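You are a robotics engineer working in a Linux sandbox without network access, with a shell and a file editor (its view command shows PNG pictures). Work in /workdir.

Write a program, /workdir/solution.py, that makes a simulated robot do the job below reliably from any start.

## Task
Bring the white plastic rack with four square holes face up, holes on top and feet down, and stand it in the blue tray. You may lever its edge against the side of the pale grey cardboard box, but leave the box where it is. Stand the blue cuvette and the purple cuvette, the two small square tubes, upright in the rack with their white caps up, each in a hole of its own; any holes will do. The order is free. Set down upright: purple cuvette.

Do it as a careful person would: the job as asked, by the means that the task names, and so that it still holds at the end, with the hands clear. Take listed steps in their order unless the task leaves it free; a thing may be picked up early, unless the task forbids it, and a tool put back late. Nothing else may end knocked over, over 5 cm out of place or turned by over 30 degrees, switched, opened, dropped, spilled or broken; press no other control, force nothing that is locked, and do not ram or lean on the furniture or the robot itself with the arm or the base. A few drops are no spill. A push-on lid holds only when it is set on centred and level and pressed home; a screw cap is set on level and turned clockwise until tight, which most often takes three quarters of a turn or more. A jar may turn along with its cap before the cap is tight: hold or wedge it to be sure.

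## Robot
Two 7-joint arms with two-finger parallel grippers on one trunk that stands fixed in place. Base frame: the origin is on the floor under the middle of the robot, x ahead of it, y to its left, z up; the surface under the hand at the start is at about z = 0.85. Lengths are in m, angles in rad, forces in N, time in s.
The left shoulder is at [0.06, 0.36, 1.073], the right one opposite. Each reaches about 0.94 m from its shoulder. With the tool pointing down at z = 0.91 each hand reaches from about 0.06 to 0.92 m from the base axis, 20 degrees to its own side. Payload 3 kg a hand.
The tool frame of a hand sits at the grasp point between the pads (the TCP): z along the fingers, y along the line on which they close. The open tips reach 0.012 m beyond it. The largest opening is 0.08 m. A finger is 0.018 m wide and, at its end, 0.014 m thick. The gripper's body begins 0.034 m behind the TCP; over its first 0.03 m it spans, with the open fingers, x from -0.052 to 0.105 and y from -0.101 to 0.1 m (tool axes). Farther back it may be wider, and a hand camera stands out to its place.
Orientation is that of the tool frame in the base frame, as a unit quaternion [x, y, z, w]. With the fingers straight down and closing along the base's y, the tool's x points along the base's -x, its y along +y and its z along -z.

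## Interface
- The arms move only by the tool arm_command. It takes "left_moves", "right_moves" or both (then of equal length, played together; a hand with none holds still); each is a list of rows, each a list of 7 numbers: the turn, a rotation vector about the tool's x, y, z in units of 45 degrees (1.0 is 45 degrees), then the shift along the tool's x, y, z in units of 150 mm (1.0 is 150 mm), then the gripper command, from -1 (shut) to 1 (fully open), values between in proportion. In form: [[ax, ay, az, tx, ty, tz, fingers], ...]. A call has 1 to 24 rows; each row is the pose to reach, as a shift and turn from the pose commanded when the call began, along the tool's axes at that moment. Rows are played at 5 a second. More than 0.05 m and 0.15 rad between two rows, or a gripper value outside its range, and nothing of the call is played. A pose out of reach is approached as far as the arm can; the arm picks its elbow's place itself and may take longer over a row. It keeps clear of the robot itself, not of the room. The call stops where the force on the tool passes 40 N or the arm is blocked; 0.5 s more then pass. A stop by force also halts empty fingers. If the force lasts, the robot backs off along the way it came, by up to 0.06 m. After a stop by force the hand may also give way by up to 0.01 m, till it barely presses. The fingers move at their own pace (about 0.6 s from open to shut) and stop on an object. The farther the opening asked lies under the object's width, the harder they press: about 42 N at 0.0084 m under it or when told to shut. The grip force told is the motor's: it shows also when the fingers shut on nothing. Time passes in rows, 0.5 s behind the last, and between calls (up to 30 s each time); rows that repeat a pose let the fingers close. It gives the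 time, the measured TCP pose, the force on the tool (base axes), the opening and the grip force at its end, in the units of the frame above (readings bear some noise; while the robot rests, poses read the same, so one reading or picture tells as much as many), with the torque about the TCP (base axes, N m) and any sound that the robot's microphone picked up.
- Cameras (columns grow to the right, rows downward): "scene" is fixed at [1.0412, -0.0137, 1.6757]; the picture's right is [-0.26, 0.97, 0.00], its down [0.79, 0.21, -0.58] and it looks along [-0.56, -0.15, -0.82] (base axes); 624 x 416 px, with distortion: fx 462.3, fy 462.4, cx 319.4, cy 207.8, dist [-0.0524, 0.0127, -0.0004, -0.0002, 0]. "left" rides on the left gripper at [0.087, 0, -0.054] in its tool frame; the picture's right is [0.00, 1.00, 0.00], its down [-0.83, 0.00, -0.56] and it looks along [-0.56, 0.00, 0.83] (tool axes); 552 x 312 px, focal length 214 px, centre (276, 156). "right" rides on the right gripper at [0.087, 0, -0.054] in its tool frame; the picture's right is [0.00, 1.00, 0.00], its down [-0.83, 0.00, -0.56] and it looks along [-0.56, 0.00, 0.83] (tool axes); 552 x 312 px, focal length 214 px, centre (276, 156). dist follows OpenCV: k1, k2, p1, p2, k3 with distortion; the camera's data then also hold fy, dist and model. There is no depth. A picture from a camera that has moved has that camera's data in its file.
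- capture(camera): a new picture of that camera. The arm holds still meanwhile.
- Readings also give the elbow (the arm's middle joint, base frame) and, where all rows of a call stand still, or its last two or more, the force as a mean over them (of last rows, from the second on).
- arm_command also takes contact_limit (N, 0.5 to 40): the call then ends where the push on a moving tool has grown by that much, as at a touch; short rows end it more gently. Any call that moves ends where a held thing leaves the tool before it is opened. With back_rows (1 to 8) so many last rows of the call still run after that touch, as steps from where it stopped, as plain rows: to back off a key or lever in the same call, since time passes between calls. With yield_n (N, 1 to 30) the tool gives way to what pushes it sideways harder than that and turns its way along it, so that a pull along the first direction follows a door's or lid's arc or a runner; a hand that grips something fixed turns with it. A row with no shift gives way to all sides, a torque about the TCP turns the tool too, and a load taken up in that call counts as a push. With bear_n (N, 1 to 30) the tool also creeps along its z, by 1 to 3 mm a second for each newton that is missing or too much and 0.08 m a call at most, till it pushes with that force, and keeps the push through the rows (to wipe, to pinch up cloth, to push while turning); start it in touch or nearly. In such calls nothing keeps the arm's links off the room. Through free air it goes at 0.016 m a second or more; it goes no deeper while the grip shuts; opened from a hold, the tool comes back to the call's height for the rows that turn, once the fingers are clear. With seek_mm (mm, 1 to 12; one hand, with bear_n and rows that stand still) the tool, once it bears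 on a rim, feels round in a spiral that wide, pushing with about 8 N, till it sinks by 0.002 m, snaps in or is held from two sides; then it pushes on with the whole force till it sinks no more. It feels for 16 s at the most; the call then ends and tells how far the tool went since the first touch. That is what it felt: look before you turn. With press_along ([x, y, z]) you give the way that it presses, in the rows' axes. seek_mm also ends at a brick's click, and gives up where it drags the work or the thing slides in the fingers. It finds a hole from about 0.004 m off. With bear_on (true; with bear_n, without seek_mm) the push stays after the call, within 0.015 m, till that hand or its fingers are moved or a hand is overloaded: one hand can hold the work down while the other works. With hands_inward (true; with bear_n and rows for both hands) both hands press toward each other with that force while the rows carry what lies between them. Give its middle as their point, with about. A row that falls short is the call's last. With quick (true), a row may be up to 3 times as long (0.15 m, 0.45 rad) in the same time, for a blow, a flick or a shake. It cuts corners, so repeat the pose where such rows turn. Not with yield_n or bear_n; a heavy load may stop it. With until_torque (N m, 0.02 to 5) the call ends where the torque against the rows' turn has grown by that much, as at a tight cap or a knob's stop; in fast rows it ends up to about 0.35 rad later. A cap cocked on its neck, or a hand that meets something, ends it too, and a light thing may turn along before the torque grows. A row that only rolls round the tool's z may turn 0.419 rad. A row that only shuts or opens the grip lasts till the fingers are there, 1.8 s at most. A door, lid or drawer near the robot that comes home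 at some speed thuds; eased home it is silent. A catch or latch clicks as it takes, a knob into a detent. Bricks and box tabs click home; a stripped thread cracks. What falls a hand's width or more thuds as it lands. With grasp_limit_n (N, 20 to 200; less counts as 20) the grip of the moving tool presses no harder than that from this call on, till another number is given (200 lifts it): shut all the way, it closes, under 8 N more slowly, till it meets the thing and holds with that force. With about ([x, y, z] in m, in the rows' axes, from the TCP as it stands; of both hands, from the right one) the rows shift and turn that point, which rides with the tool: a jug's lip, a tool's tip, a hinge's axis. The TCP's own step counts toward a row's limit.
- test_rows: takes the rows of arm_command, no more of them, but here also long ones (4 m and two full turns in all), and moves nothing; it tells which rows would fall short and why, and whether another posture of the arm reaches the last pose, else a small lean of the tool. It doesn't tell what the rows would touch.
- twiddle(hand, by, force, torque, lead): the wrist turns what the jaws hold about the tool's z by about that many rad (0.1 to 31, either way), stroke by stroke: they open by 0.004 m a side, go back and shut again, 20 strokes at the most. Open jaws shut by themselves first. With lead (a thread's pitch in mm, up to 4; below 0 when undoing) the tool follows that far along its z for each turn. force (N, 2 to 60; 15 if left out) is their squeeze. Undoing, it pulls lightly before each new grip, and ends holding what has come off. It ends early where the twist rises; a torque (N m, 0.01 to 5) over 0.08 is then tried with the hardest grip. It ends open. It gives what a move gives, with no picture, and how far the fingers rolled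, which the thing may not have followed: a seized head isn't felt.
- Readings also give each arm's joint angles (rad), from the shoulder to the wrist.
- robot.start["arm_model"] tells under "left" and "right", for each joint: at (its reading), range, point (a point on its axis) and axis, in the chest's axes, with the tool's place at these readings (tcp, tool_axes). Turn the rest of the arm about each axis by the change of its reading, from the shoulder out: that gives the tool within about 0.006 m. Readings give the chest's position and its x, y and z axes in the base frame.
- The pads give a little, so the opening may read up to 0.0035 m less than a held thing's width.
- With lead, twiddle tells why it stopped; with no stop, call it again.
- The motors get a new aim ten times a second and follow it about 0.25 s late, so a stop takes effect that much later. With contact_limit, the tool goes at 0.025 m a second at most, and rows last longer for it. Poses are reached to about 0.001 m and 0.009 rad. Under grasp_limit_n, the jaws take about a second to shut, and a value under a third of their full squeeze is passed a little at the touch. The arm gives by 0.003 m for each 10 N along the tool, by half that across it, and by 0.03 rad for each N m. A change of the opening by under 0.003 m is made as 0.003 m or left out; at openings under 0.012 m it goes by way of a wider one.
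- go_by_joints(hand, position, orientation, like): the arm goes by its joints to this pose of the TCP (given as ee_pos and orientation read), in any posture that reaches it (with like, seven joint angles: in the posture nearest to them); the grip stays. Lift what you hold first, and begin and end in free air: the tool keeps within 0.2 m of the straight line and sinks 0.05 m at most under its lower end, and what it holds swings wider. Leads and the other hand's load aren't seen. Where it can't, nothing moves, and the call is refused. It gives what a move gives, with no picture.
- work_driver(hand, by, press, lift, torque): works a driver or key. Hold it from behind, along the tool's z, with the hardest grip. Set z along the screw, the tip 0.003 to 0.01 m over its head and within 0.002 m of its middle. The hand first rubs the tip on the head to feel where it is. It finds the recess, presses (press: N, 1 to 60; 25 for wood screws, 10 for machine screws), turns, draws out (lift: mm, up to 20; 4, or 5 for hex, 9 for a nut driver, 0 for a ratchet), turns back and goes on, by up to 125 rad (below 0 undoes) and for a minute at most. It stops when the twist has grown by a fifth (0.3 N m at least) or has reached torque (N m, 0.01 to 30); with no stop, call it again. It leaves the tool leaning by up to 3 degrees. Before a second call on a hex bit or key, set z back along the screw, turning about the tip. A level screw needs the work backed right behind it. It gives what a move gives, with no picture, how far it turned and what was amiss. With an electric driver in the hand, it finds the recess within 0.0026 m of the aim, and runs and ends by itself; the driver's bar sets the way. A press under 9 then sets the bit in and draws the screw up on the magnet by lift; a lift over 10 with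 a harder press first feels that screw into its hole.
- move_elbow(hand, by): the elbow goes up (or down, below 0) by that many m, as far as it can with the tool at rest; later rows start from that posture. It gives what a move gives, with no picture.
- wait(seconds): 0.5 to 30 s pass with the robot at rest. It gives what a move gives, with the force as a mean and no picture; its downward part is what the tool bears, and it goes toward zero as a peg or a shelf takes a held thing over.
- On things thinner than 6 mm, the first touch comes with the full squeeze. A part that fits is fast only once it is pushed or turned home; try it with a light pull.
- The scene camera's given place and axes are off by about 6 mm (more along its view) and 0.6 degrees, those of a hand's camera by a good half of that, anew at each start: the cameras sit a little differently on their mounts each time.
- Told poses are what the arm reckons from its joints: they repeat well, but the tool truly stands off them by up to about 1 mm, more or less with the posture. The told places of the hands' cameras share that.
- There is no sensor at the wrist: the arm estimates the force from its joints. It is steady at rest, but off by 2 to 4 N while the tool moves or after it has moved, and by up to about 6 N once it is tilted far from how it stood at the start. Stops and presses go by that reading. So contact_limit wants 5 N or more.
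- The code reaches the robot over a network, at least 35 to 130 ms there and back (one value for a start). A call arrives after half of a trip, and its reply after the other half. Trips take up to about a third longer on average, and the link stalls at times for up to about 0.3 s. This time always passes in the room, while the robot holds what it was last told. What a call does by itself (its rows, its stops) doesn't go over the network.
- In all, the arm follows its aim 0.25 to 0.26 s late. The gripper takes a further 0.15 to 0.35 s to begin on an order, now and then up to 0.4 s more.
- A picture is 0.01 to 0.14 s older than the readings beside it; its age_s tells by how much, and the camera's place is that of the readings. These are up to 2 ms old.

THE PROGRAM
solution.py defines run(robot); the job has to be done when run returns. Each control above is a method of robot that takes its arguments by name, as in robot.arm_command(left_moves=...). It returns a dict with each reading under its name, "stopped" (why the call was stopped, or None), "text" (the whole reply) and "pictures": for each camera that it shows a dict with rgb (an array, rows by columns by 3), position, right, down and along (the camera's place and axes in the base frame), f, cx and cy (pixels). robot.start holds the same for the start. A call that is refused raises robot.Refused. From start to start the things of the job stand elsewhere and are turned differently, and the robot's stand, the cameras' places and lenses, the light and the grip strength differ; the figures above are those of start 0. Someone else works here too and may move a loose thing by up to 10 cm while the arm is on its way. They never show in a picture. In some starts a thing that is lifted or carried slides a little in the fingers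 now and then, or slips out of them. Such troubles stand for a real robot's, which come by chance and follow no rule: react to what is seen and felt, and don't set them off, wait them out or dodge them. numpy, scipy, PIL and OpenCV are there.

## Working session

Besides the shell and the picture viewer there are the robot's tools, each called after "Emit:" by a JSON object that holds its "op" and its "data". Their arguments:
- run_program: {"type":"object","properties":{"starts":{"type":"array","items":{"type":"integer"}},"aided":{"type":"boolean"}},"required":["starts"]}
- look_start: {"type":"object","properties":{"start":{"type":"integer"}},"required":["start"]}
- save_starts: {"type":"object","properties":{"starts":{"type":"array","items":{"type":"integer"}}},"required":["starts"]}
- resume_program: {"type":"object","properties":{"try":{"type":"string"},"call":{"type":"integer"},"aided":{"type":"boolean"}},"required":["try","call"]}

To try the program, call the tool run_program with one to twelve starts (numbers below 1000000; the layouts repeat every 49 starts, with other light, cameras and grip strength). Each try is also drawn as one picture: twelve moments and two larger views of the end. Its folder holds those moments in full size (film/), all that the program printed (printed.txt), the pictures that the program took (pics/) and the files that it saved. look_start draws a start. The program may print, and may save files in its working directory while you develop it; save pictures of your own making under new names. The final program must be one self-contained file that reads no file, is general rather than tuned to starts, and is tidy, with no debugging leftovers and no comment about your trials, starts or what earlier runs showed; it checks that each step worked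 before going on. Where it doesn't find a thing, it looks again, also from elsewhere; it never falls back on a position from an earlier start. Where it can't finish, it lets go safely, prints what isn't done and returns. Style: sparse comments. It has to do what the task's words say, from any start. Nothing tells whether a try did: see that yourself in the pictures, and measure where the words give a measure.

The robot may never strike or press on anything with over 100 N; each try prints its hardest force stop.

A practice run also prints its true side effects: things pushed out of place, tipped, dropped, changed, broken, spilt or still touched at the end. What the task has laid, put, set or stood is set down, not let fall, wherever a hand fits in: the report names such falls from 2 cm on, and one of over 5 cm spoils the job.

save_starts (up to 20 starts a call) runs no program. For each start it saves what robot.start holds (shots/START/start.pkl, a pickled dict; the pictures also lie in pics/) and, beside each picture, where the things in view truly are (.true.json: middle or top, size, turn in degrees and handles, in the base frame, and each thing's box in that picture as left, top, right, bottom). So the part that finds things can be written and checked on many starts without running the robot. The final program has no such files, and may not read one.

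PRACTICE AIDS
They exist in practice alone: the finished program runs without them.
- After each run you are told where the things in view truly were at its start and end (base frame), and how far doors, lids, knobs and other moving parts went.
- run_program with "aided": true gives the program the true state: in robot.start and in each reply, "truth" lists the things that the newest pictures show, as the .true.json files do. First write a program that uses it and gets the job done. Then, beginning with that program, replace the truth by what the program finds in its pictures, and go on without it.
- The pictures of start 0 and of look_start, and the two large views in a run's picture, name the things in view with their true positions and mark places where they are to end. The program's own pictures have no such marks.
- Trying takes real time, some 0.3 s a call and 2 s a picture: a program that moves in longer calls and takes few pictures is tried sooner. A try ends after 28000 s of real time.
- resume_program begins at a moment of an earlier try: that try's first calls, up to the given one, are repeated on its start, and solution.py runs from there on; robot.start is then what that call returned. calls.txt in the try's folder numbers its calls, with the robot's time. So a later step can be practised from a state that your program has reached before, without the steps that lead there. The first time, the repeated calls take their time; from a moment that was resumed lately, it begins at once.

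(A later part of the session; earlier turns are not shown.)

View /tmp/a.png

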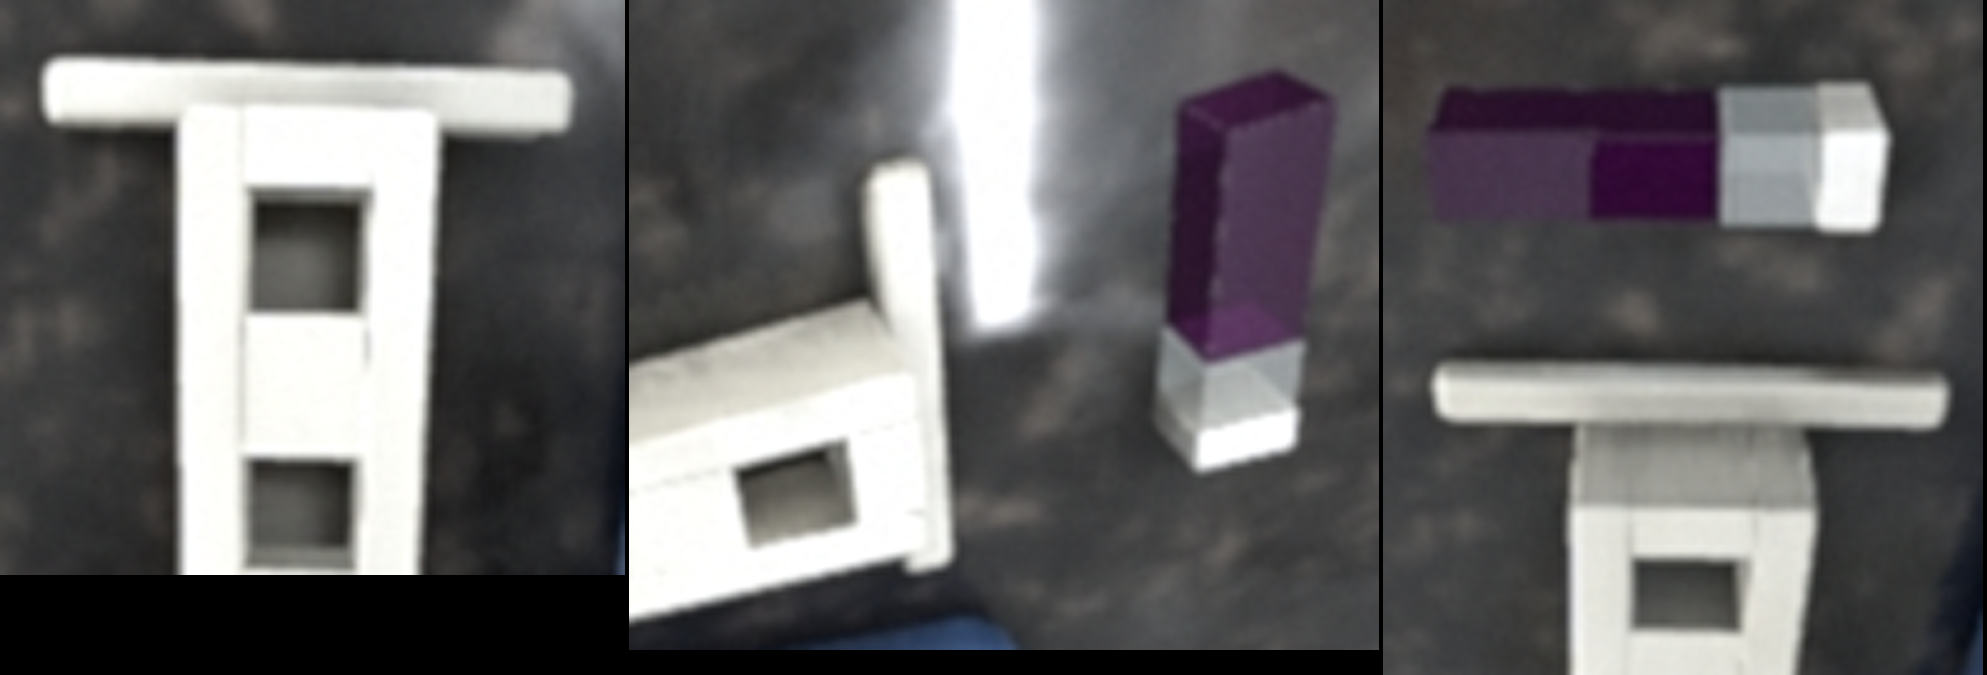

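Emit:
{"op": "run_program", "data": {"starts": [0]}}

```text
start 0: the program ran to its end; ended at 35 s after 35 calls; force stops 0; side effects: none; picture: runs/005_start0/film.png
truly, at the start (base frame, m): cuvette rack middle [0.698, -0.2, 0.923], turned 180.0 degrees; coupon tray top [0.657, -0.015, 0.854], turned 175.0 degrees; blue cuvette middle [0.51, -0.124, 0.856], turned -180.0 degrees; purple cuvette middle [0.53, -0.244, 0.856], turned -180.0 degrees; prism spectrometer telescope middle [0.731, 0.29, 1.041], turned to 0.0 degrees (shut 0.0, open 70.0); blue specimen tray middle [0.657, -0.015, 0.858], turned 175.0 degrees
truly, at the end (base frame, m): cuvette rack middle [0.698, -0.2, 0.923], turned 180.0 degrees; coupon tray top [0.657, -0.015, 0.854], turned 175.0 degrees; blue cuvette middle [0.51, -0.124, 0.856], turned -180.0 degrees; purple cuvette middle [0.53, -0.244, 0.856], turned -180.0 degrees; blue specimen tray middle [0.657, -0.015, 0.858], turned 175.0 degrees; box of spare lamps middle [0.8, -0.2, 0.91], turned -90.0 degrees; prism spectrometer telescope middle [0.731, 0.29, 1.041], turned to 0.0 degrees (shut 0.0, open 70.0)
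truly, parts that move: prism spectrometer telescope turns from 0 (shut) to 70 (open) degrees: 0 at the start, 0 to 0 on the way, 0 at the end
{'stopped': None, 'text': 'every row is in reach', 'every row is in reach': '', 'pictures': {}}
{'stopped': None, 'text': 'right hand would fall short: row 2, 3 (row 2: the arm is stretched; short by 0.076 m and 0.0 rad; no clear posture reaches the last pose from here)', 'right hand would fall short': 'row 2, 3 (row 2: the arm is stretched; short by 0.076 m and 0.0 rad; no clear posture reaches the last pose from here)', 'pictures': {}}
{'stopped': None, 'text': 'right hand would fall short: row 3 (row 3: joint 2, 7 at its end (1 is at the shoulder); short by 0.023 m and 0.297 rad; another posture of the arm reaches the last pose)', 'right hand would fall short': 'row 3 (row 3: joint 2, 7 at its end (1 is at the shoulder); short by 0.023 m and 0.297 rad; another posture of the arm reaches the last pose)', 'pictures': {}}
{'stopped': None, 'text': 'every row is in reach', 'every row is in reach': '', 'pictures': {}}
None [-0.0005  0.     -0.0007] [0.138, -0.265, 0.197, 2.281, 0.056, 1.122, 0.305]
None [ 0.001   0.0004 -0.0001] [0.771, -0.208, -0.257, 2.22, 1.091, 0.887, -1.702]
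None [-0.0003  0.0001  0.0003] [0.138, -0.267, 0.197, 2.281, 0.058, 1.122, 0.304]
None [ 0.0005  0.0001 -0.0001] [0.138, -0.258, 0.197, 2.272, 0.056, 1.133, 0.304]
None [-0.0002  0.0001 -0.0001] [0.225, -0.264, 0.117, 2.281, 0.033, 1.119, -0.461]
None [-0.0002 -0.0002 -0.0005] [0.311, -0.262, 0.035, 2.283, 0.01, 1.119, -1.234]
None [-0.0001 -0.0002  0.0007] [0.309, -0.262, 0.035, 2.281, 0.01, 1.121, -1.23]
None [-0.0002  0.0002  0.0003] [-0.042, -0.278, 0.365, 2.276, 0.105, 1.131, 1.836]
None [-0.0004  0.0003  0.0003] [0.052, -0.272, 0.278, 2.281, 0.079, 1.122, 1.065]
{'stopped': None, 'text': 'taken', 'taken': ''}
```

```bash
cd /workdir; ls runs/005_start0/pics | grep png | tr '\n' ' '; cat > dev/g.py <<'E'
import pickle,cv2,numpy as np
from scipy.spatial.transform import Rotation as Rot
out=pickle.load(open('runs/005_start0/out.pkl','rb'))
ims=[]
for i,yaw in [(0,0),(6,90),(10,-90),(8,90)]:
    p=out[i]['pictures']['left']; S=3
    im=cv2.resize(p['rgb'][:,:,::-1],None,fx=S,fy=S,interpolation=cv2.INTER_CUBIC)
    q=out[i+1]['pictures']['right']
    C=np.array([q['right'],q['down'],q['along']]).T
    CR=np.array([[0,1,0],[-0.8268,0,-0.5625],[-0.5625,0,0.8268]]).T
    R=C@CR.T; t=q['position']-R@np.array([0.087,0,-0.054])
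    def pr(x):
        d=R@np.array(x)+t-p['position']; z=d@p['along']
        return (int(round((p['cx']+p['f']*d@p['right']/z)*S)),int(round((p['cy']+p['f']*d@p['down']/z)*S)))
    ax=0 if yaw==0 else 1
    for a in np.arange(-0.12,0.121,0.02):
        for z in np.arange(-0.2,0.021,0.02):
            x=[0,0,z]; x[ax]=a
            cv2.circle(im,pr(x),2,(0,0,255) if abs(a)<1e-6 or abs(z)<1e-6 else (0,200,0),-1)
    ims.append(im[60:660,480:1200])
cv2.imwrite('/tmp/a.png',np.vstack([np.hstack(ims[:2]),np.hstack(ims[2:])]))
E
python3 dev/g.py
```

```text
000_left.png 000_right.png 000_scene.png 010_left.png 011_right.png 015_left.png 016_right.png 019_left.png 020_right.png 024_left.png 025_right.png 028_left.png 030_right.png 035_left.png 036_right.png 040_left.png 041_right.png 
```

View /tmp/a.png

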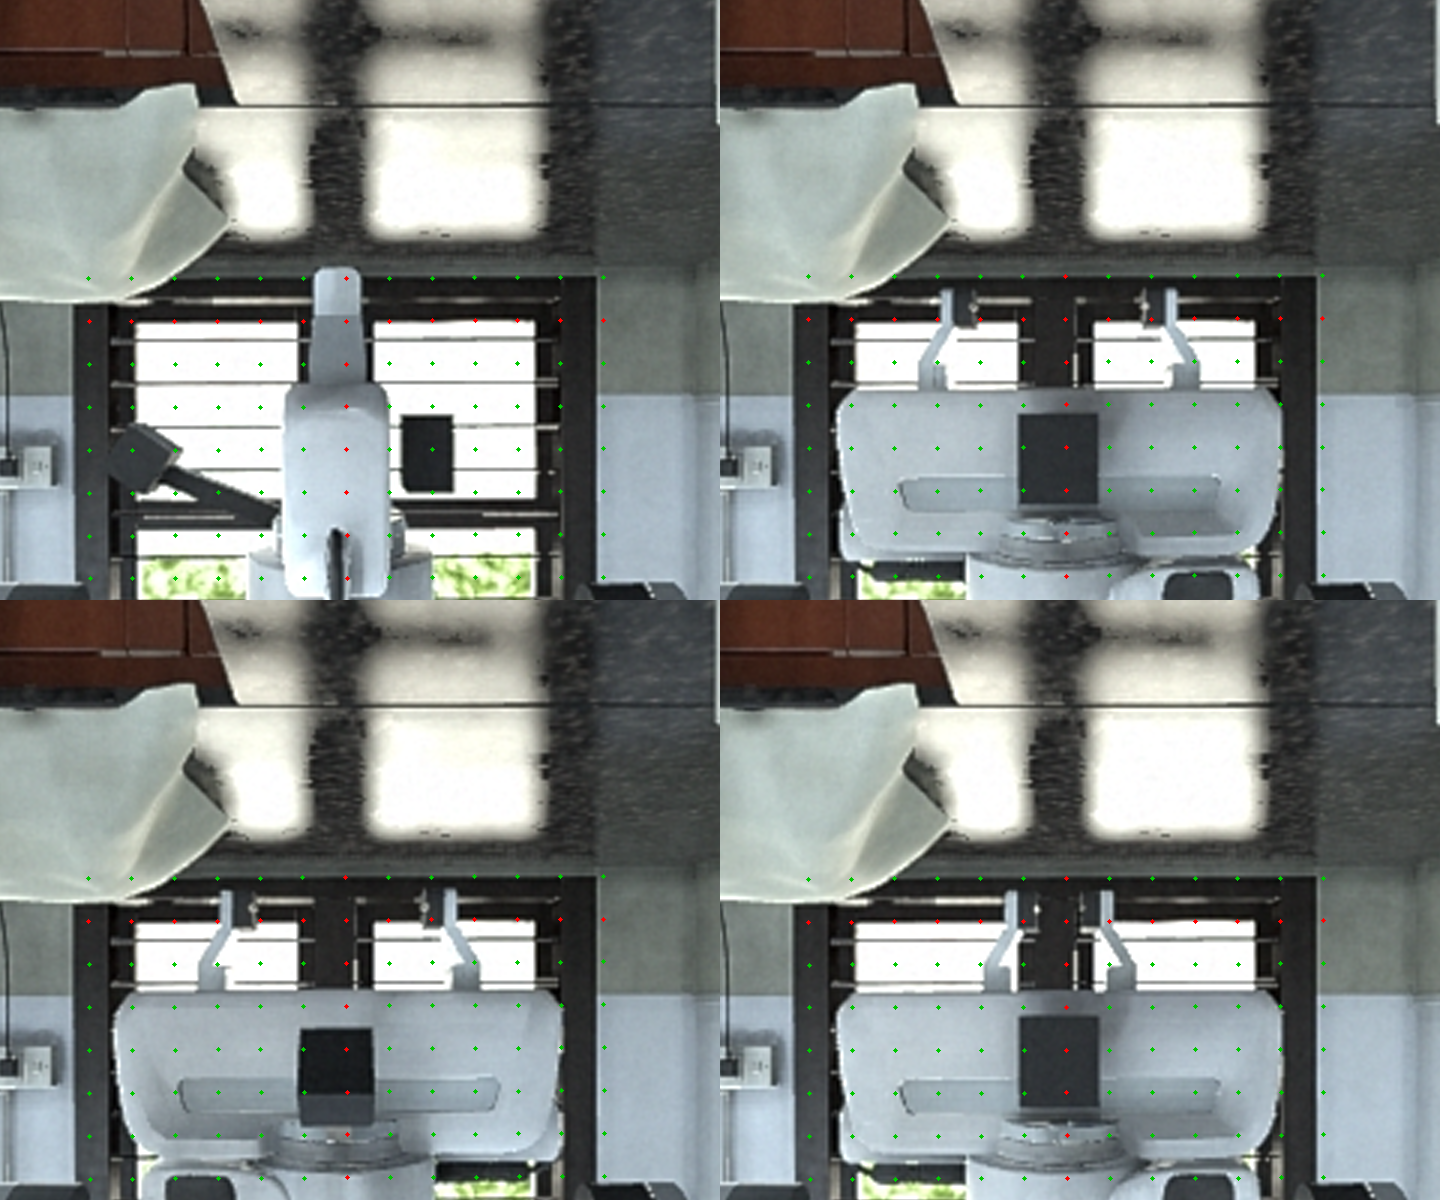

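```bash
cd /workdir; cat > dev/col.py <<'E'
import pickle,json,numpy as np,cv2
def proj(p,X):
    d=X-p['position']; z=d@p['along']; return p['cx']+p['f']*(d@p['right'])/z, p['cy']+p['f']*(d@p['down'])/z
for s in range(0,60,4):
    d=pickle.load(open(f'shots/{s}/start.pkl','rb'))
    th={t['name']:t for c in ['scene','left','right'] for t in json.load(open(f'shots/{s}/pics/000_{c}.true.json'))['things']}
    p=d['pictures']['right']; im=p['rgb']; o=[]
    for n,off in [('blue cuvette',[0,-.01,0]),('purple cuvette',[0,-.01,0]),('purple cuvette',[0,.024,0]),('blue specimen tray',[0,0,0]),('cuvette rack',[0,0,0.0]),('purple cuvette',[0,-.1,0])]:
        if n not in th: o.append(None); continue
        u,v=proj(p,np.array(th[n]['centre'])+off); u=int(u);v=int(v)
        w=im[v-3:v+4,u-3:u+4].reshape(-1,3).astype(int)
        if off[1]==-.01: k=np.argmax(w[:,2]-w[:,1])
        elif n=='cuvette rack' or off[1]>0: k=np.argmax(w.sum(1))
        else: k=24
        o.append(w[k].tolist() if len(w) else None)
    print(s,o,np.median(im.reshape(-1,3),0), np.round(d['right_ee_pos'],2),np.round(d['left_ee_pos'],2),p['f'],im.shape,p.get('dist'))
E
python3 dev/col.py
```

```text
0 [[40, 55, 94], [67, 51, 69], [250, 249, 244], [80, 109, 156], [231, 227, 212], [57, 56, 56]] [69. 68. 65.] [ 0.48 -0.38  1.22] [0.52 0.09 1.22] 214.0 (312, 552, 3) None
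4 [[43, 73, 129], [77, 48, 83], [255, 255, 255], [107, 153, 213], [255, 255, 255], [68, 71, 70]] [80. 82. 80.] [ 0.52 -0.43  1.18] [0.65 0.11 1.18] 214.0 (312, 552, 3) None
8 [[40, 57, 103], [67, 43, 67], [216, 216, 216], [89, 121, 171], [218, 217, 212], [69, 67, 67]] [68. 66. 66.] [ 0.49 -0.47  1.16] [0.55 0.05 1.24] 214.0 (312, 552, 3) None
12 [[38, 55, 98], [59, 33, 58], [255, 255, 255], [110, 146, 199], [255, 255, 255], [90, 89, 86]] [100.  95.  88.] [ 0.38 -0.41  1.16] [0.58 0.1  1.17] 214.0 (312, 552, 3) None
16 [[59, 78, 127], [84, 56, 82], [255, 255, 255], [108, 144, 194], [255, 255, 255], [73, 72, 69]] [86. 84. 81.] [ 0.56 -0.38  1.17] [0.62 0.07 1.22] 214.0 (312, 552, 3) None
20 [[69, 83, 124], [86, 61, 83], [255, 255, 255], [115, 150, 206], [255, 255, 248], [75, 71, 69]] [85. 79. 76.] [ 0.45 -0.39  1.18] [0.33 0.03 1.17] 214.0 (312, 552, 3) None
24 [[58, 76, 132], [84, 53, 85], [254, 243, 239], [150, 174, 225], [255, 244, 238], [70, 67, 68]] [91. 86. 87.] [ 0.57 -0.38  1.22] [0.54 0.11 1.16] 214.0 (312, 552, 3) None
28 [[50, 65, 106], [70, 42, 64], [241, 236, 232], [106, 137, 185], [237, 229, 218], [66, 61, 58]] [80. 74. 70.] [ 0.51 -0.32  1.17] [0.48 0.05 1.23] 214.0 (312, 552, 3) None
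32 [[62, 87, 148], [104, 85, 114], [255, 255, 255], [126, 172, 242], [254, 255, 255], [93, 96, 98]] [91. 92. 92.] [ 0.5  -0.44  1.17] [0.55 0.04 1.17] 214.0 (312, 552, 3) None
36 [[30, 43, 84], [72, 43, 64], [225, 212, 205], [117, 139, 181], [219, 204, 194], [73, 67, 61]] [75. 66. 63.] [ 0.52 -0.38  1.24] [0.51 0.03 1.19] 214.0 (312, 552, 3) None
40 [[57, 73, 115], [53, 33, 56], [255, 255, 255], [95, 132, 193], [246, 247, 238], [67, 69, 70]] [81. 78. 78.] [ 0.4  -0.33  1.15] [0.58 0.03 1.2 ] 214.0 (312, 552, 3) None
44 [[31, 52, 108], [88, 61, 91], [255, 255, 255], [130, 168, 238], [255, 255, 255], [91, 87, 89]] [89. 85. 85.] [ 0.5  -0.38  1.18] [0.65 0.05 1.19] 214.0 (312, 552, 3) None
48 [[8, 43, 98], [77, 51, 78], [242, 240, 239], [91, 124, 177], [241, 237, 233], [62, 61, 61]] [77. 75. 73.] [ 0.51 -0.39  1.2 ] [0.55 0.09 1.17] 214.0 (312, 552, 3) None
52 [[47, 72, 127], [86, 50, 82], [255, 255, 255], [98, 131, 184], [255, 255, 248], [67, 65, 62]] [77. 73. 69.] [ 0.5  -0.34  1.14] [0.48 0.09 1.23] 214.0 (312, 552, 3) None
56 [[61, 78, 120], [44, 22, 47], [255, 255, 255], [91, 127, 184], [223, 221, 211], [70, 72, 72]] [74. 74. 73.] [ 0.42 -0.41  1.18] [0.58 0.03 1.18] 214.0 (312, 552, 3) None
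```

```bash
cd /workdir; cat > solution.py <<'E'
import numpy as np, pickle
from scipy.spatial.transform import Rotation as Rot
def run(robot):
    st={'r':robot.start}
    def pose(h): return np.array(st['r'][h+'_ee_pos']),Rot.from_quat(st['r'][h+'_orientation']).as_matrix()
    def rows_to(h,p,R,g,n=None):
        p0,R0=pose(h)
        d=R0.T@(p-p0); w=Rot.from_matrix(R0.T@R).as_rotvec()
        n=n or int(max(np.linalg.norm(d)/0.04,np.linalg.norm(w)/0.13))+1
        return [list(w*k/n/(np.pi/4))+list(d*k/n/0.15)+[g] for k in range(1,n+1)]
    def move(h,p,R,g=1):
        for it in range(4):
            rows=rows_to(h,np.array(p),R,g)
            st['r']=robot.arm_command(**{h+'_moves':rows[:24]})
            if len(rows)<=24: break
    def D(yaw,tilt=0): return Rot.from_euler('ZY',[yaw,180-tilt],degrees=True).as_matrix()
    out=[]; truth={t['name']:t for t in robot.start['truth']}
    def snap():
        r=robot.capture(camera='right'); out.append((st['r'],r)); truth.update({t['name']:t for t in r['truth']})
    move('left',pose('left')[0]*[1,1,0]+[0,0,1.3],D(0))
    move('left',[0.35,0.45,1.3],D(0))
    for p,yaw in [((.72,-.2,1.17),None),((.74,-.17,1.17),160),((.62,-.36,1.17),90),((.47,-.17,1.2),0),((.52,-.02,1.2),-50)]:
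        move('right',p,D(80 if yaw is None else yaw))
        if yaw is not None: snap()
    c=np.array(truth['purple cuvette']['centre'])
    move('right',c+[0,0,.2],D(20))
    move('right',c+[0,0,.08],D(20)); snap()
    move('right',c+[0,0.02,.08],D(90)); snap()
    c=np.array(truth['cuvette rack']['centre'])
    if truth['cuvette rack']['tilt'] in (0,180):
        move('right',[c[0]-.05,c[1],1.05],D(60)); 
        move('right',[c[0]-.03,c[1],1.0],D(60)); snap()
    else:
        move('right',c+[-.12,0,.1],D(0,20)); snap()
        move('right',c+[-.07,0,.05],D(0,40)); snap()
    pickle.dump((out,truth,robot.start['arm_model']),open('out.pkl','wb'))
E
```

```text
(no output)
```

Emit:
{"op": "run_program", "data": {"starts": [1,5,7,13,23,26,29,32,38,22], "aided": true}}

```text
start 1: the program ran to its end; ended at 29 s after 20 calls; force stops 0; side effects: none; picture: runs/006_start1/film.png
truly, at the start (base frame, m): cuvette rack middle [0.698, -0.2, 0.923], turned 180.0 degrees; coupon tray top [0.593, 0.009, 0.854], turned 167.0 degrees; blue cuvette middle [0.51, -0.124, 0.856], turned 180.0 degrees; purple cuvette middle [0.53, -0.244, 0.856], turned 180.0 degrees; blue specimen tray middle [0.593, 0.009, 0.858], turned 167.0 degrees; box of spare lamps middle [0.8, -0.2, 0.91], turned -90.0 degrees
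truly, at the end (base frame, m): cuvette rack middle [0.698, -0.2, 0.923], turned 180.0 degrees; coupon tray top [0.593, 0.009, 0.854], turned 167.0 degrees; blue cuvette middle [0.51, -0.124, 0.856], turned 180.0 degrees; purple cuvette middle [0.53, -0.244, 0.856], turned 180.0 degrees; box of spare lamps middle [0.8, -0.2, 0.91], turned -90.0 degrees; blue specimen tray middle [0.593, 0.009, 0.858], turned 167.0 degrees
truly, parts that move: prism spectrometer telescope turns from 0 (shut) to 70 (open) degrees: 0 at the start, 0 to 0 on the way, 0 at the end

start 5: the program ran to its end; ended at 31 s after 20 calls; force stops 0; side effects: none; picture: runs/006_start5/film.png
truly, at the start (base frame, m): cuvette rack middle [0.694, -0.193, 0.922], turned 180.0 degrees; coupon tray top [0.623, 0.016, 0.854], turned -9.0 degrees; blue cuvette middle [0.51, -0.124, 0.856], turned -180.0 degrees; purple cuvette middle [0.53, -0.244, 0.856], turned -180.0 degrees; prism spectrometer telescope middle [0.731, 0.29, 1.041], turned to 0.0 degrees (shut 0.0, open 70.0); blue specimen tray middle [0.623, 0.016, 0.858], turned -9.0 degrees; spectrometer cover middle [0.855, 0.297, 0.997], its own corners [[1.055, 0.551, 0.906], [0.666, 0.385, 0.854], [0.567, 0.115, 0.85], [1.15, 0.215, 0.85]], 42% lying open
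truly, at the end (base frame, m): cuvette rack middle [0.694, -0.193, 0.922], turned 180.0 degrees; coupon tray top [0.623, 0.016, 0.854], turned -9.0 degrees; blue cuvette middle [0.51, -0.124, 0.856], turned -180.0 degrees; purple cuvette middle [0.53, -0.244, 0.856], turned -180.0 degrees; box of spare lamps middle [0.801, -0.2, 0.91], turned -90.0 degrees; blue specimen tray middle [0.623, 0.016, 0.858], turned -9.0 degrees
truly, parts that move: prism spectrometer telescope turns from 0 (shut) to 70 (open) degrees: 0 at the start, 0 to 0 on the way, 0 at the end

start 7: the program ran to its end; ended at 29 s after 19 calls; force stops 0; side effects: none; picture: runs/006_start7/film.png
truly, at the start (base frame, m): cuvette rack middle [0.713, -0.318, 0.86], turned 158.0 degrees; coupon tray top [0.609, -0.069, 0.854], turned 90.0 degrees; blue cuvette middle [0.51, -0.124, 0.856], turned -180.0 degrees; purple cuvette middle [0.53, -0.244, 0.856], turned -180.0 degrees; prism spectrometer telescope middle [0.731, 0.29, 1.041], turned to 0.0 degrees (shut 0.0, open 70.0); blue specimen tray middle [0.609, -0.069, 0.858], turned 90.0 degrees
truly, at the end (base frame, m): cuvette rack middle [0.713, -0.318, 0.86], turned 158.0 degrees; coupon tray top [0.609, -0.069, 0.854], turned 90.0 degrees; blue cuvette middle [0.51, -0.124, 0.856], turned -180.0 degrees; purple cuvette middle [0.53, -0.244, 0.856], turned -180.0 degrees; box of spare lamps middle [0.801, -0.2, 0.91], turned -90.0 degrees; blue specimen tray middle [0.609, -0.069, 0.858], turned 90.0 degrees
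truly, parts that move: prism spectrometer telescope turns from 0 (shut) to 70 (open) degrees: 0 at the start, 0 to 0 on the way, 0 at the end

start 13: the program ran to its end; ended at 30 s after 20 calls; force stops 0; side effects: none; picture: runs/006_start13/film.png
truly, at the start (base frame, m): cuvette rack middle [0.649, -0.275, 0.929], turned 128.0 degrees; coupon tray top [0.557, -0.11, 0.854], turned -87.0 degrees; blue cuvette middle [0.46, -0.174, 0.856], turned 180.0 degrees; purple cuvette middle [0.48, -0.294, 0.856], turned 180.0 degrees; prism spectrometer telescope middle [0.681, 0.24, 1.041], turned to 0.0 degrees (shut 0.0, open 70.0); blue specimen tray middle [0.557, -0.11, 0.858], turned -87.0 degrees; spectrometer cover middle [0.806, 0.247, 0.997], its own corners [[1.005, 0.501, 0.906], [0.616, 0.335, 0.854], [0.517, 0.064, 0.85], [1.1, 0.165, 0.85]], 42% lying open; box of spare lamps middle [0.751, -0.25, 0.91], turned -90.0 degrees
truly, at the end (base frame, m): cuvette rack middle [0.649, -0.275, 0.929], turned 128.0 degrees; coupon tray top [0.557, -0.11, 0.854], turned -87.0 degrees; purple cuvette middle [0.48, -0.294, 0.856], turned 180.0 degrees; box of spare lamps middle [0.751, -0.25, 0.91], turned -90.0 degrees; blue specimen tray middle [0.557, -0.11, 0.858], turned -87.0 degrees
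truly, parts that move: prism spectrometer telescope turns from 0 (shut) to 70 (open) degrees: 0 at the start, 0 to 0 on the way, 0 at the end

start 23: the program ran to its end; ended at 29 s after 20 calls; force stops 0; side effects: none; picture: runs/006_start23/film.png
truly, at the start (base frame, m): cuvette rack middle [0.631, -0.18, 0.937], turned -166.0 degrees; coupon tray top [0.576, -0.114, 0.854], turned -88.0 degrees; blue cuvette middle [0.46, -0.124, 0.856], turned 180.0 degrees; purple cuvette middle [0.48, -0.244, 0.856], turned 180.0 degrees; prism spectrometer telescope middle [0.681, 0.29, 1.041], turned to 0.0 degrees (shut 0.0, open 70.0); blue specimen tray middle [0.576, -0.114, 0.858], turned -88.0 degrees
truly, at the end (base frame, m): cuvette rack middle [0.631, -0.18, 0.937], turned -166.0 degrees; coupon tray top [0.576, -0.114, 0.854], turned -88.0 degrees; blue cuvette middle [0.46, -0.124, 0.856], turned 180.0 degrees; purple cuvette middle [0.48, -0.244, 0.856], turned 180.0 degrees; blue specimen tray middle [0.576, -0.114, 0.858], turned -88.0 degrees; box of spare lamps middle [0.751, -0.2, 0.91], turned -90.0 degrees
truly, parts that move: prism spectrometer telescope turns from 0 (shut) to 70 (open) degrees: 0 at the start, 0 to 0 on the way, 0 at the end

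start 26: the program ran to its end; ended at 28 s after 19 calls; force stops 0; side effects: none; picture: runs/006_start26/film.png
truly, at the start (base frame, m): cuvette rack middle [0.64, -0.071, 0.864], turned -80.0 degrees; coupon tray top [0.633, -0.107, 0.854], turned 84.0 degrees; blue cuvette middle [0.51, -0.124, 0.856], turned 180.0 degrees; purple cuvette middle [0.53, -0.244, 0.856], turned 180.0 degrees
truly, at the end (base frame, m): cuvette rack middle [0.64, -0.071, 0.864], turned -80.0 degrees; coupon tray top [0.633, -0.107, 0.854], turned 84.0 degrees; blue cuvette middle [0.51, -0.124, 0.856], turned 180.0 degrees; purple cuvette middle [0.53, -0.244, 0.856], turned 180.0 degrees; blue specimen tray middle [0.633, -0.107, 0.858], turned 84.0 degrees; box of spare lamps middle [0.801, -0.2, 0.91], turned -90.0 degrees; prism spectrometer telescope middle [0.731, 0.29, 1.041], turned to 0.0 degrees (shut 0.0, open 70.0); spectrometer cover middle [0.856, 0.297, 0.997], its own corners [[1.055, 0.551, 0.906], [0.666, 0.385, 0.854], [0.567, 0.114, 0.85], [1.15, 0.215, 0.85]], 42% lying open
truly, parts that move: prism spectrometer telescope turns from 0 (shut) to 70 (open) degrees: 0 at the start, 0 to 0 on the way, 0 at the end

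start 29: the program ran to its end; ended at 30 s after 20 calls; force stops 0; side effects: none; picture: runs/006_start29/film.png
truly, at the start (base frame, m): cuvette rack middle [0.648, -0.2, 0.923], turned 180.0 degrees; coupon tray top [0.425, 0.047, 0.854], turned -90.0 degrees; blue cuvette middle [0.46, -0.124, 0.856], turned -180.0 degrees; purple cuvette middle [0.48, -0.244, 0.856], turned -180.0 degrees; prism spectrometer telescope middle [0.681, 0.29, 1.041], turned to 0.0 degrees (shut 0.0, open 70.0); blue specimen tray middle [0.425, 0.047, 0.858], turned -90.0 degrees; box of spare lamps middle [0.75, -0.2, 0.91], turned -90.0 degrees; spectrometer cover middle [0.805, 0.297, 0.997], its own corners [[1.004, 0.551, 0.906], [0.616, 0.385, 0.854], [0.517, 0.115, 0.85], [1.1, 0.215, 0.85]], 42% lying open
truly, at the end (base frame, m): cuvette rack middle [0.648, -0.2, 0.923], turned 180.0 degrees; coupon tray top [0.425, 0.047, 0.854], turned -90.0 degrees; blue cuvette middle [0.46, -0.124, 0.856], turned -180.0 degrees; purple cuvette middle [0.48, -0.244, 0.856], turned -180.0 degrees; box of spare lamps middle [0.75, -0.2, 0.91], turned -90.0 degrees; blue specimen tray middle [0.425, 0.047, 0.858], turned -90.0 degrees; prism spectrometer telescope middle [0.681, 0.29, 1.041], turned to 0.0 degrees (shut 0.0, open 70.0)
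truly, parts that move: prism spectrometer telescope turns from 0 (shut) to 70 (open) degrees: 0 at the start, 0 to 0 on the way, 0 at the end

start 32: the program ran to its end; ended at 29 s after 20 calls; force stops 0; side effects: none; picture: runs/006_start32/film.png
truly, at the start (base frame, m): cuvette rack middle [0.698, -0.2, 0.923], turned 180.0 degrees; coupon tray top [0.8, 0.013, 0.854], turned 176.0 degrees; blue cuvette middle [0.51, -0.124, 0.856], turned -180.0 degrees; purple cuvette middle [0.53, -0.244, 0.856], turned -180.0 degrees; prism spectrometer telescope middle [0.731, 0.29, 1.041], turned to 0.0 degrees (shut 0.0, open 70.0); blue specimen tray middle [0.8, 0.013, 0.858], turned 176.0 degrees; spectrometer cover middle [0.855, 0.297, 0.997], its own corners [[1.054, 0.551, 0.906], [0.666, 0.385, 0.854], [0.567, 0.115, 0.85], [1.15, 0.215, 0.85]], 42% lying open; box of spare lamps middle [0.8, -0.2, 0.91], turned -90.0 degrees
truly, at the end (base frame, m): cuvette rack middle [0.698, -0.2, 0.923], turned 180.0 degrees; coupon tray top [0.8, 0.013, 0.854], turned 176.0 degrees; blue cuvette middle [0.51, -0.124, 0.856], turned -180.0 degrees; purple cuvette middle [0.53, -0.244, 0.856], turned -180.0 degrees; box of spare lamps middle [0.8, -0.2, 0.91], turned -90.0 degrees; blue specimen tray middle [0.8, 0.013, 0.858], turned 176.0 degrees
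truly, parts that move: prism spectrometer telescope turns from 0 (shut) to 70 (open) degrees: 0 at the start, 0 to 0 on the way, 0 at the end

start 38: the program ran to its end; ended at 27 s after 19 calls; force stops 0; side effects: none; picture: runs/006_start38/film.png
truly, at the start (base frame, m): cuvette rack middle [0.724, -0.312, 0.86], turned 127.0 degrees; coupon tray top [0.668, -0.06, 0.854], turned 80.0 degrees; blue cuvette middle [0.56, -0.124, 0.856], turned 180.0 degrees; purple cuvette middle [0.58, -0.244, 0.856], turned 180.0 degrees; prism spectrometer telescope middle [0.781, 0.29, 1.041], turned to 0.0 degrees (shut 0.0, open 70.0); blue specimen tray middle [0.668, -0.06, 0.858], turned 80.0 degrees; spectrometer cover middle [0.906, 0.297, 0.997], its own corners [[1.105, 0.551, 0.906], [0.716, 0.385, 0.854], [0.617, 0.114, 0.85], [1.2, 0.215, 0.85]], 42% lying open; box of spare lamps middle [0.851, -0.2, 0.91], turned -90.0 degrees
truly, at the end (base frame, m): cuvette rack middle [0.724, -0.312, 0.86], turned 127.0 degrees; coupon tray top [0.668, -0.06, 0.854], turned 80.0 degrees; blue cuvette middle [0.56, -0.124, 0.856], turned 180.0 degrees; purple cuvette middle [0.58, -0.244, 0.856], turned 180.0 degrees; box of spare lamps middle [0.851, -0.2, 0.91], turned -90.0 degrees; blue specimen tray middle [0.668, -0.06, 0.858], turned 80.0 degrees
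truly, parts that move: prism spectrometer telescope turns from 0 (shut) to 70 (open) degrees: 0 at the start, 0 to 0 on the way, 0 at the end

start 22: the program ran to its end; ended at 30 s after 20 calls; force stops 0; side effects: none; picture: runs/006_start22/film.png
truly, at the start (base frame, m): cuvette rack middle [0.598, -0.2, 0.923], turned 180.0 degrees; coupon tray top [0.446, 0.0, 0.854], turned -2.0 degrees; blue cuvette middle [0.41, -0.124, 0.856], turned -180.0 degrees; purple cuvette middle [0.43, -0.244, 0.856], turned -180.0 degrees; prism spectrometer telescope middle [0.631, 0.29, 1.041], turned to 0.0 degrees (shut 0.0, open 70.0); spectrometer cover middle [0.755, 0.297, 0.997], its own corners [[0.954, 0.551, 0.906], [0.566, 0.385, 0.854], [0.467, 0.115, 0.85], [1.05, 0.215, 0.85]], 42% lying open; prism spectrometer middle [0.868, 0.305, 0.99], turned -180.0 degrees; box of spare lamps middle [0.7, -0.2, 0.91], turned -90.0 degrees; blue specimen tray middle [0.446, 0.0, 0.858], turned -2.0 degrees
truly, at the end (base frame, m): cuvette rack middle [0.598, -0.2, 0.923], turned 180.0 degrees; blue cuvette middle [0.41, -0.124, 0.856], turned -180.0 degrees; purple cuvette middle [0.43, -0.244, 0.856], turned -180.0 degrees; box of spare lamps middle [0.7, -0.2, 0.91], turned -90.0 degrees; blue specimen tray middle [0.446, 0.0, 0.858], turned -2.0 degrees; prism spectrometer telescope middle [0.631, 0.29, 1.041], turned to 0.0 degrees (shut 0.0, open 70.0)
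truly, parts that move: prism spectrometer telescope turns from 0 (shut) to 70 (open) degrees: 0 at the start, 0 to 0 on the way, 0 at the end; second corner wall socket switch turns from -7 (shut) to 7 (open) degrees: -7 at the start, -7 to -7 on the way, -7 at the end
```

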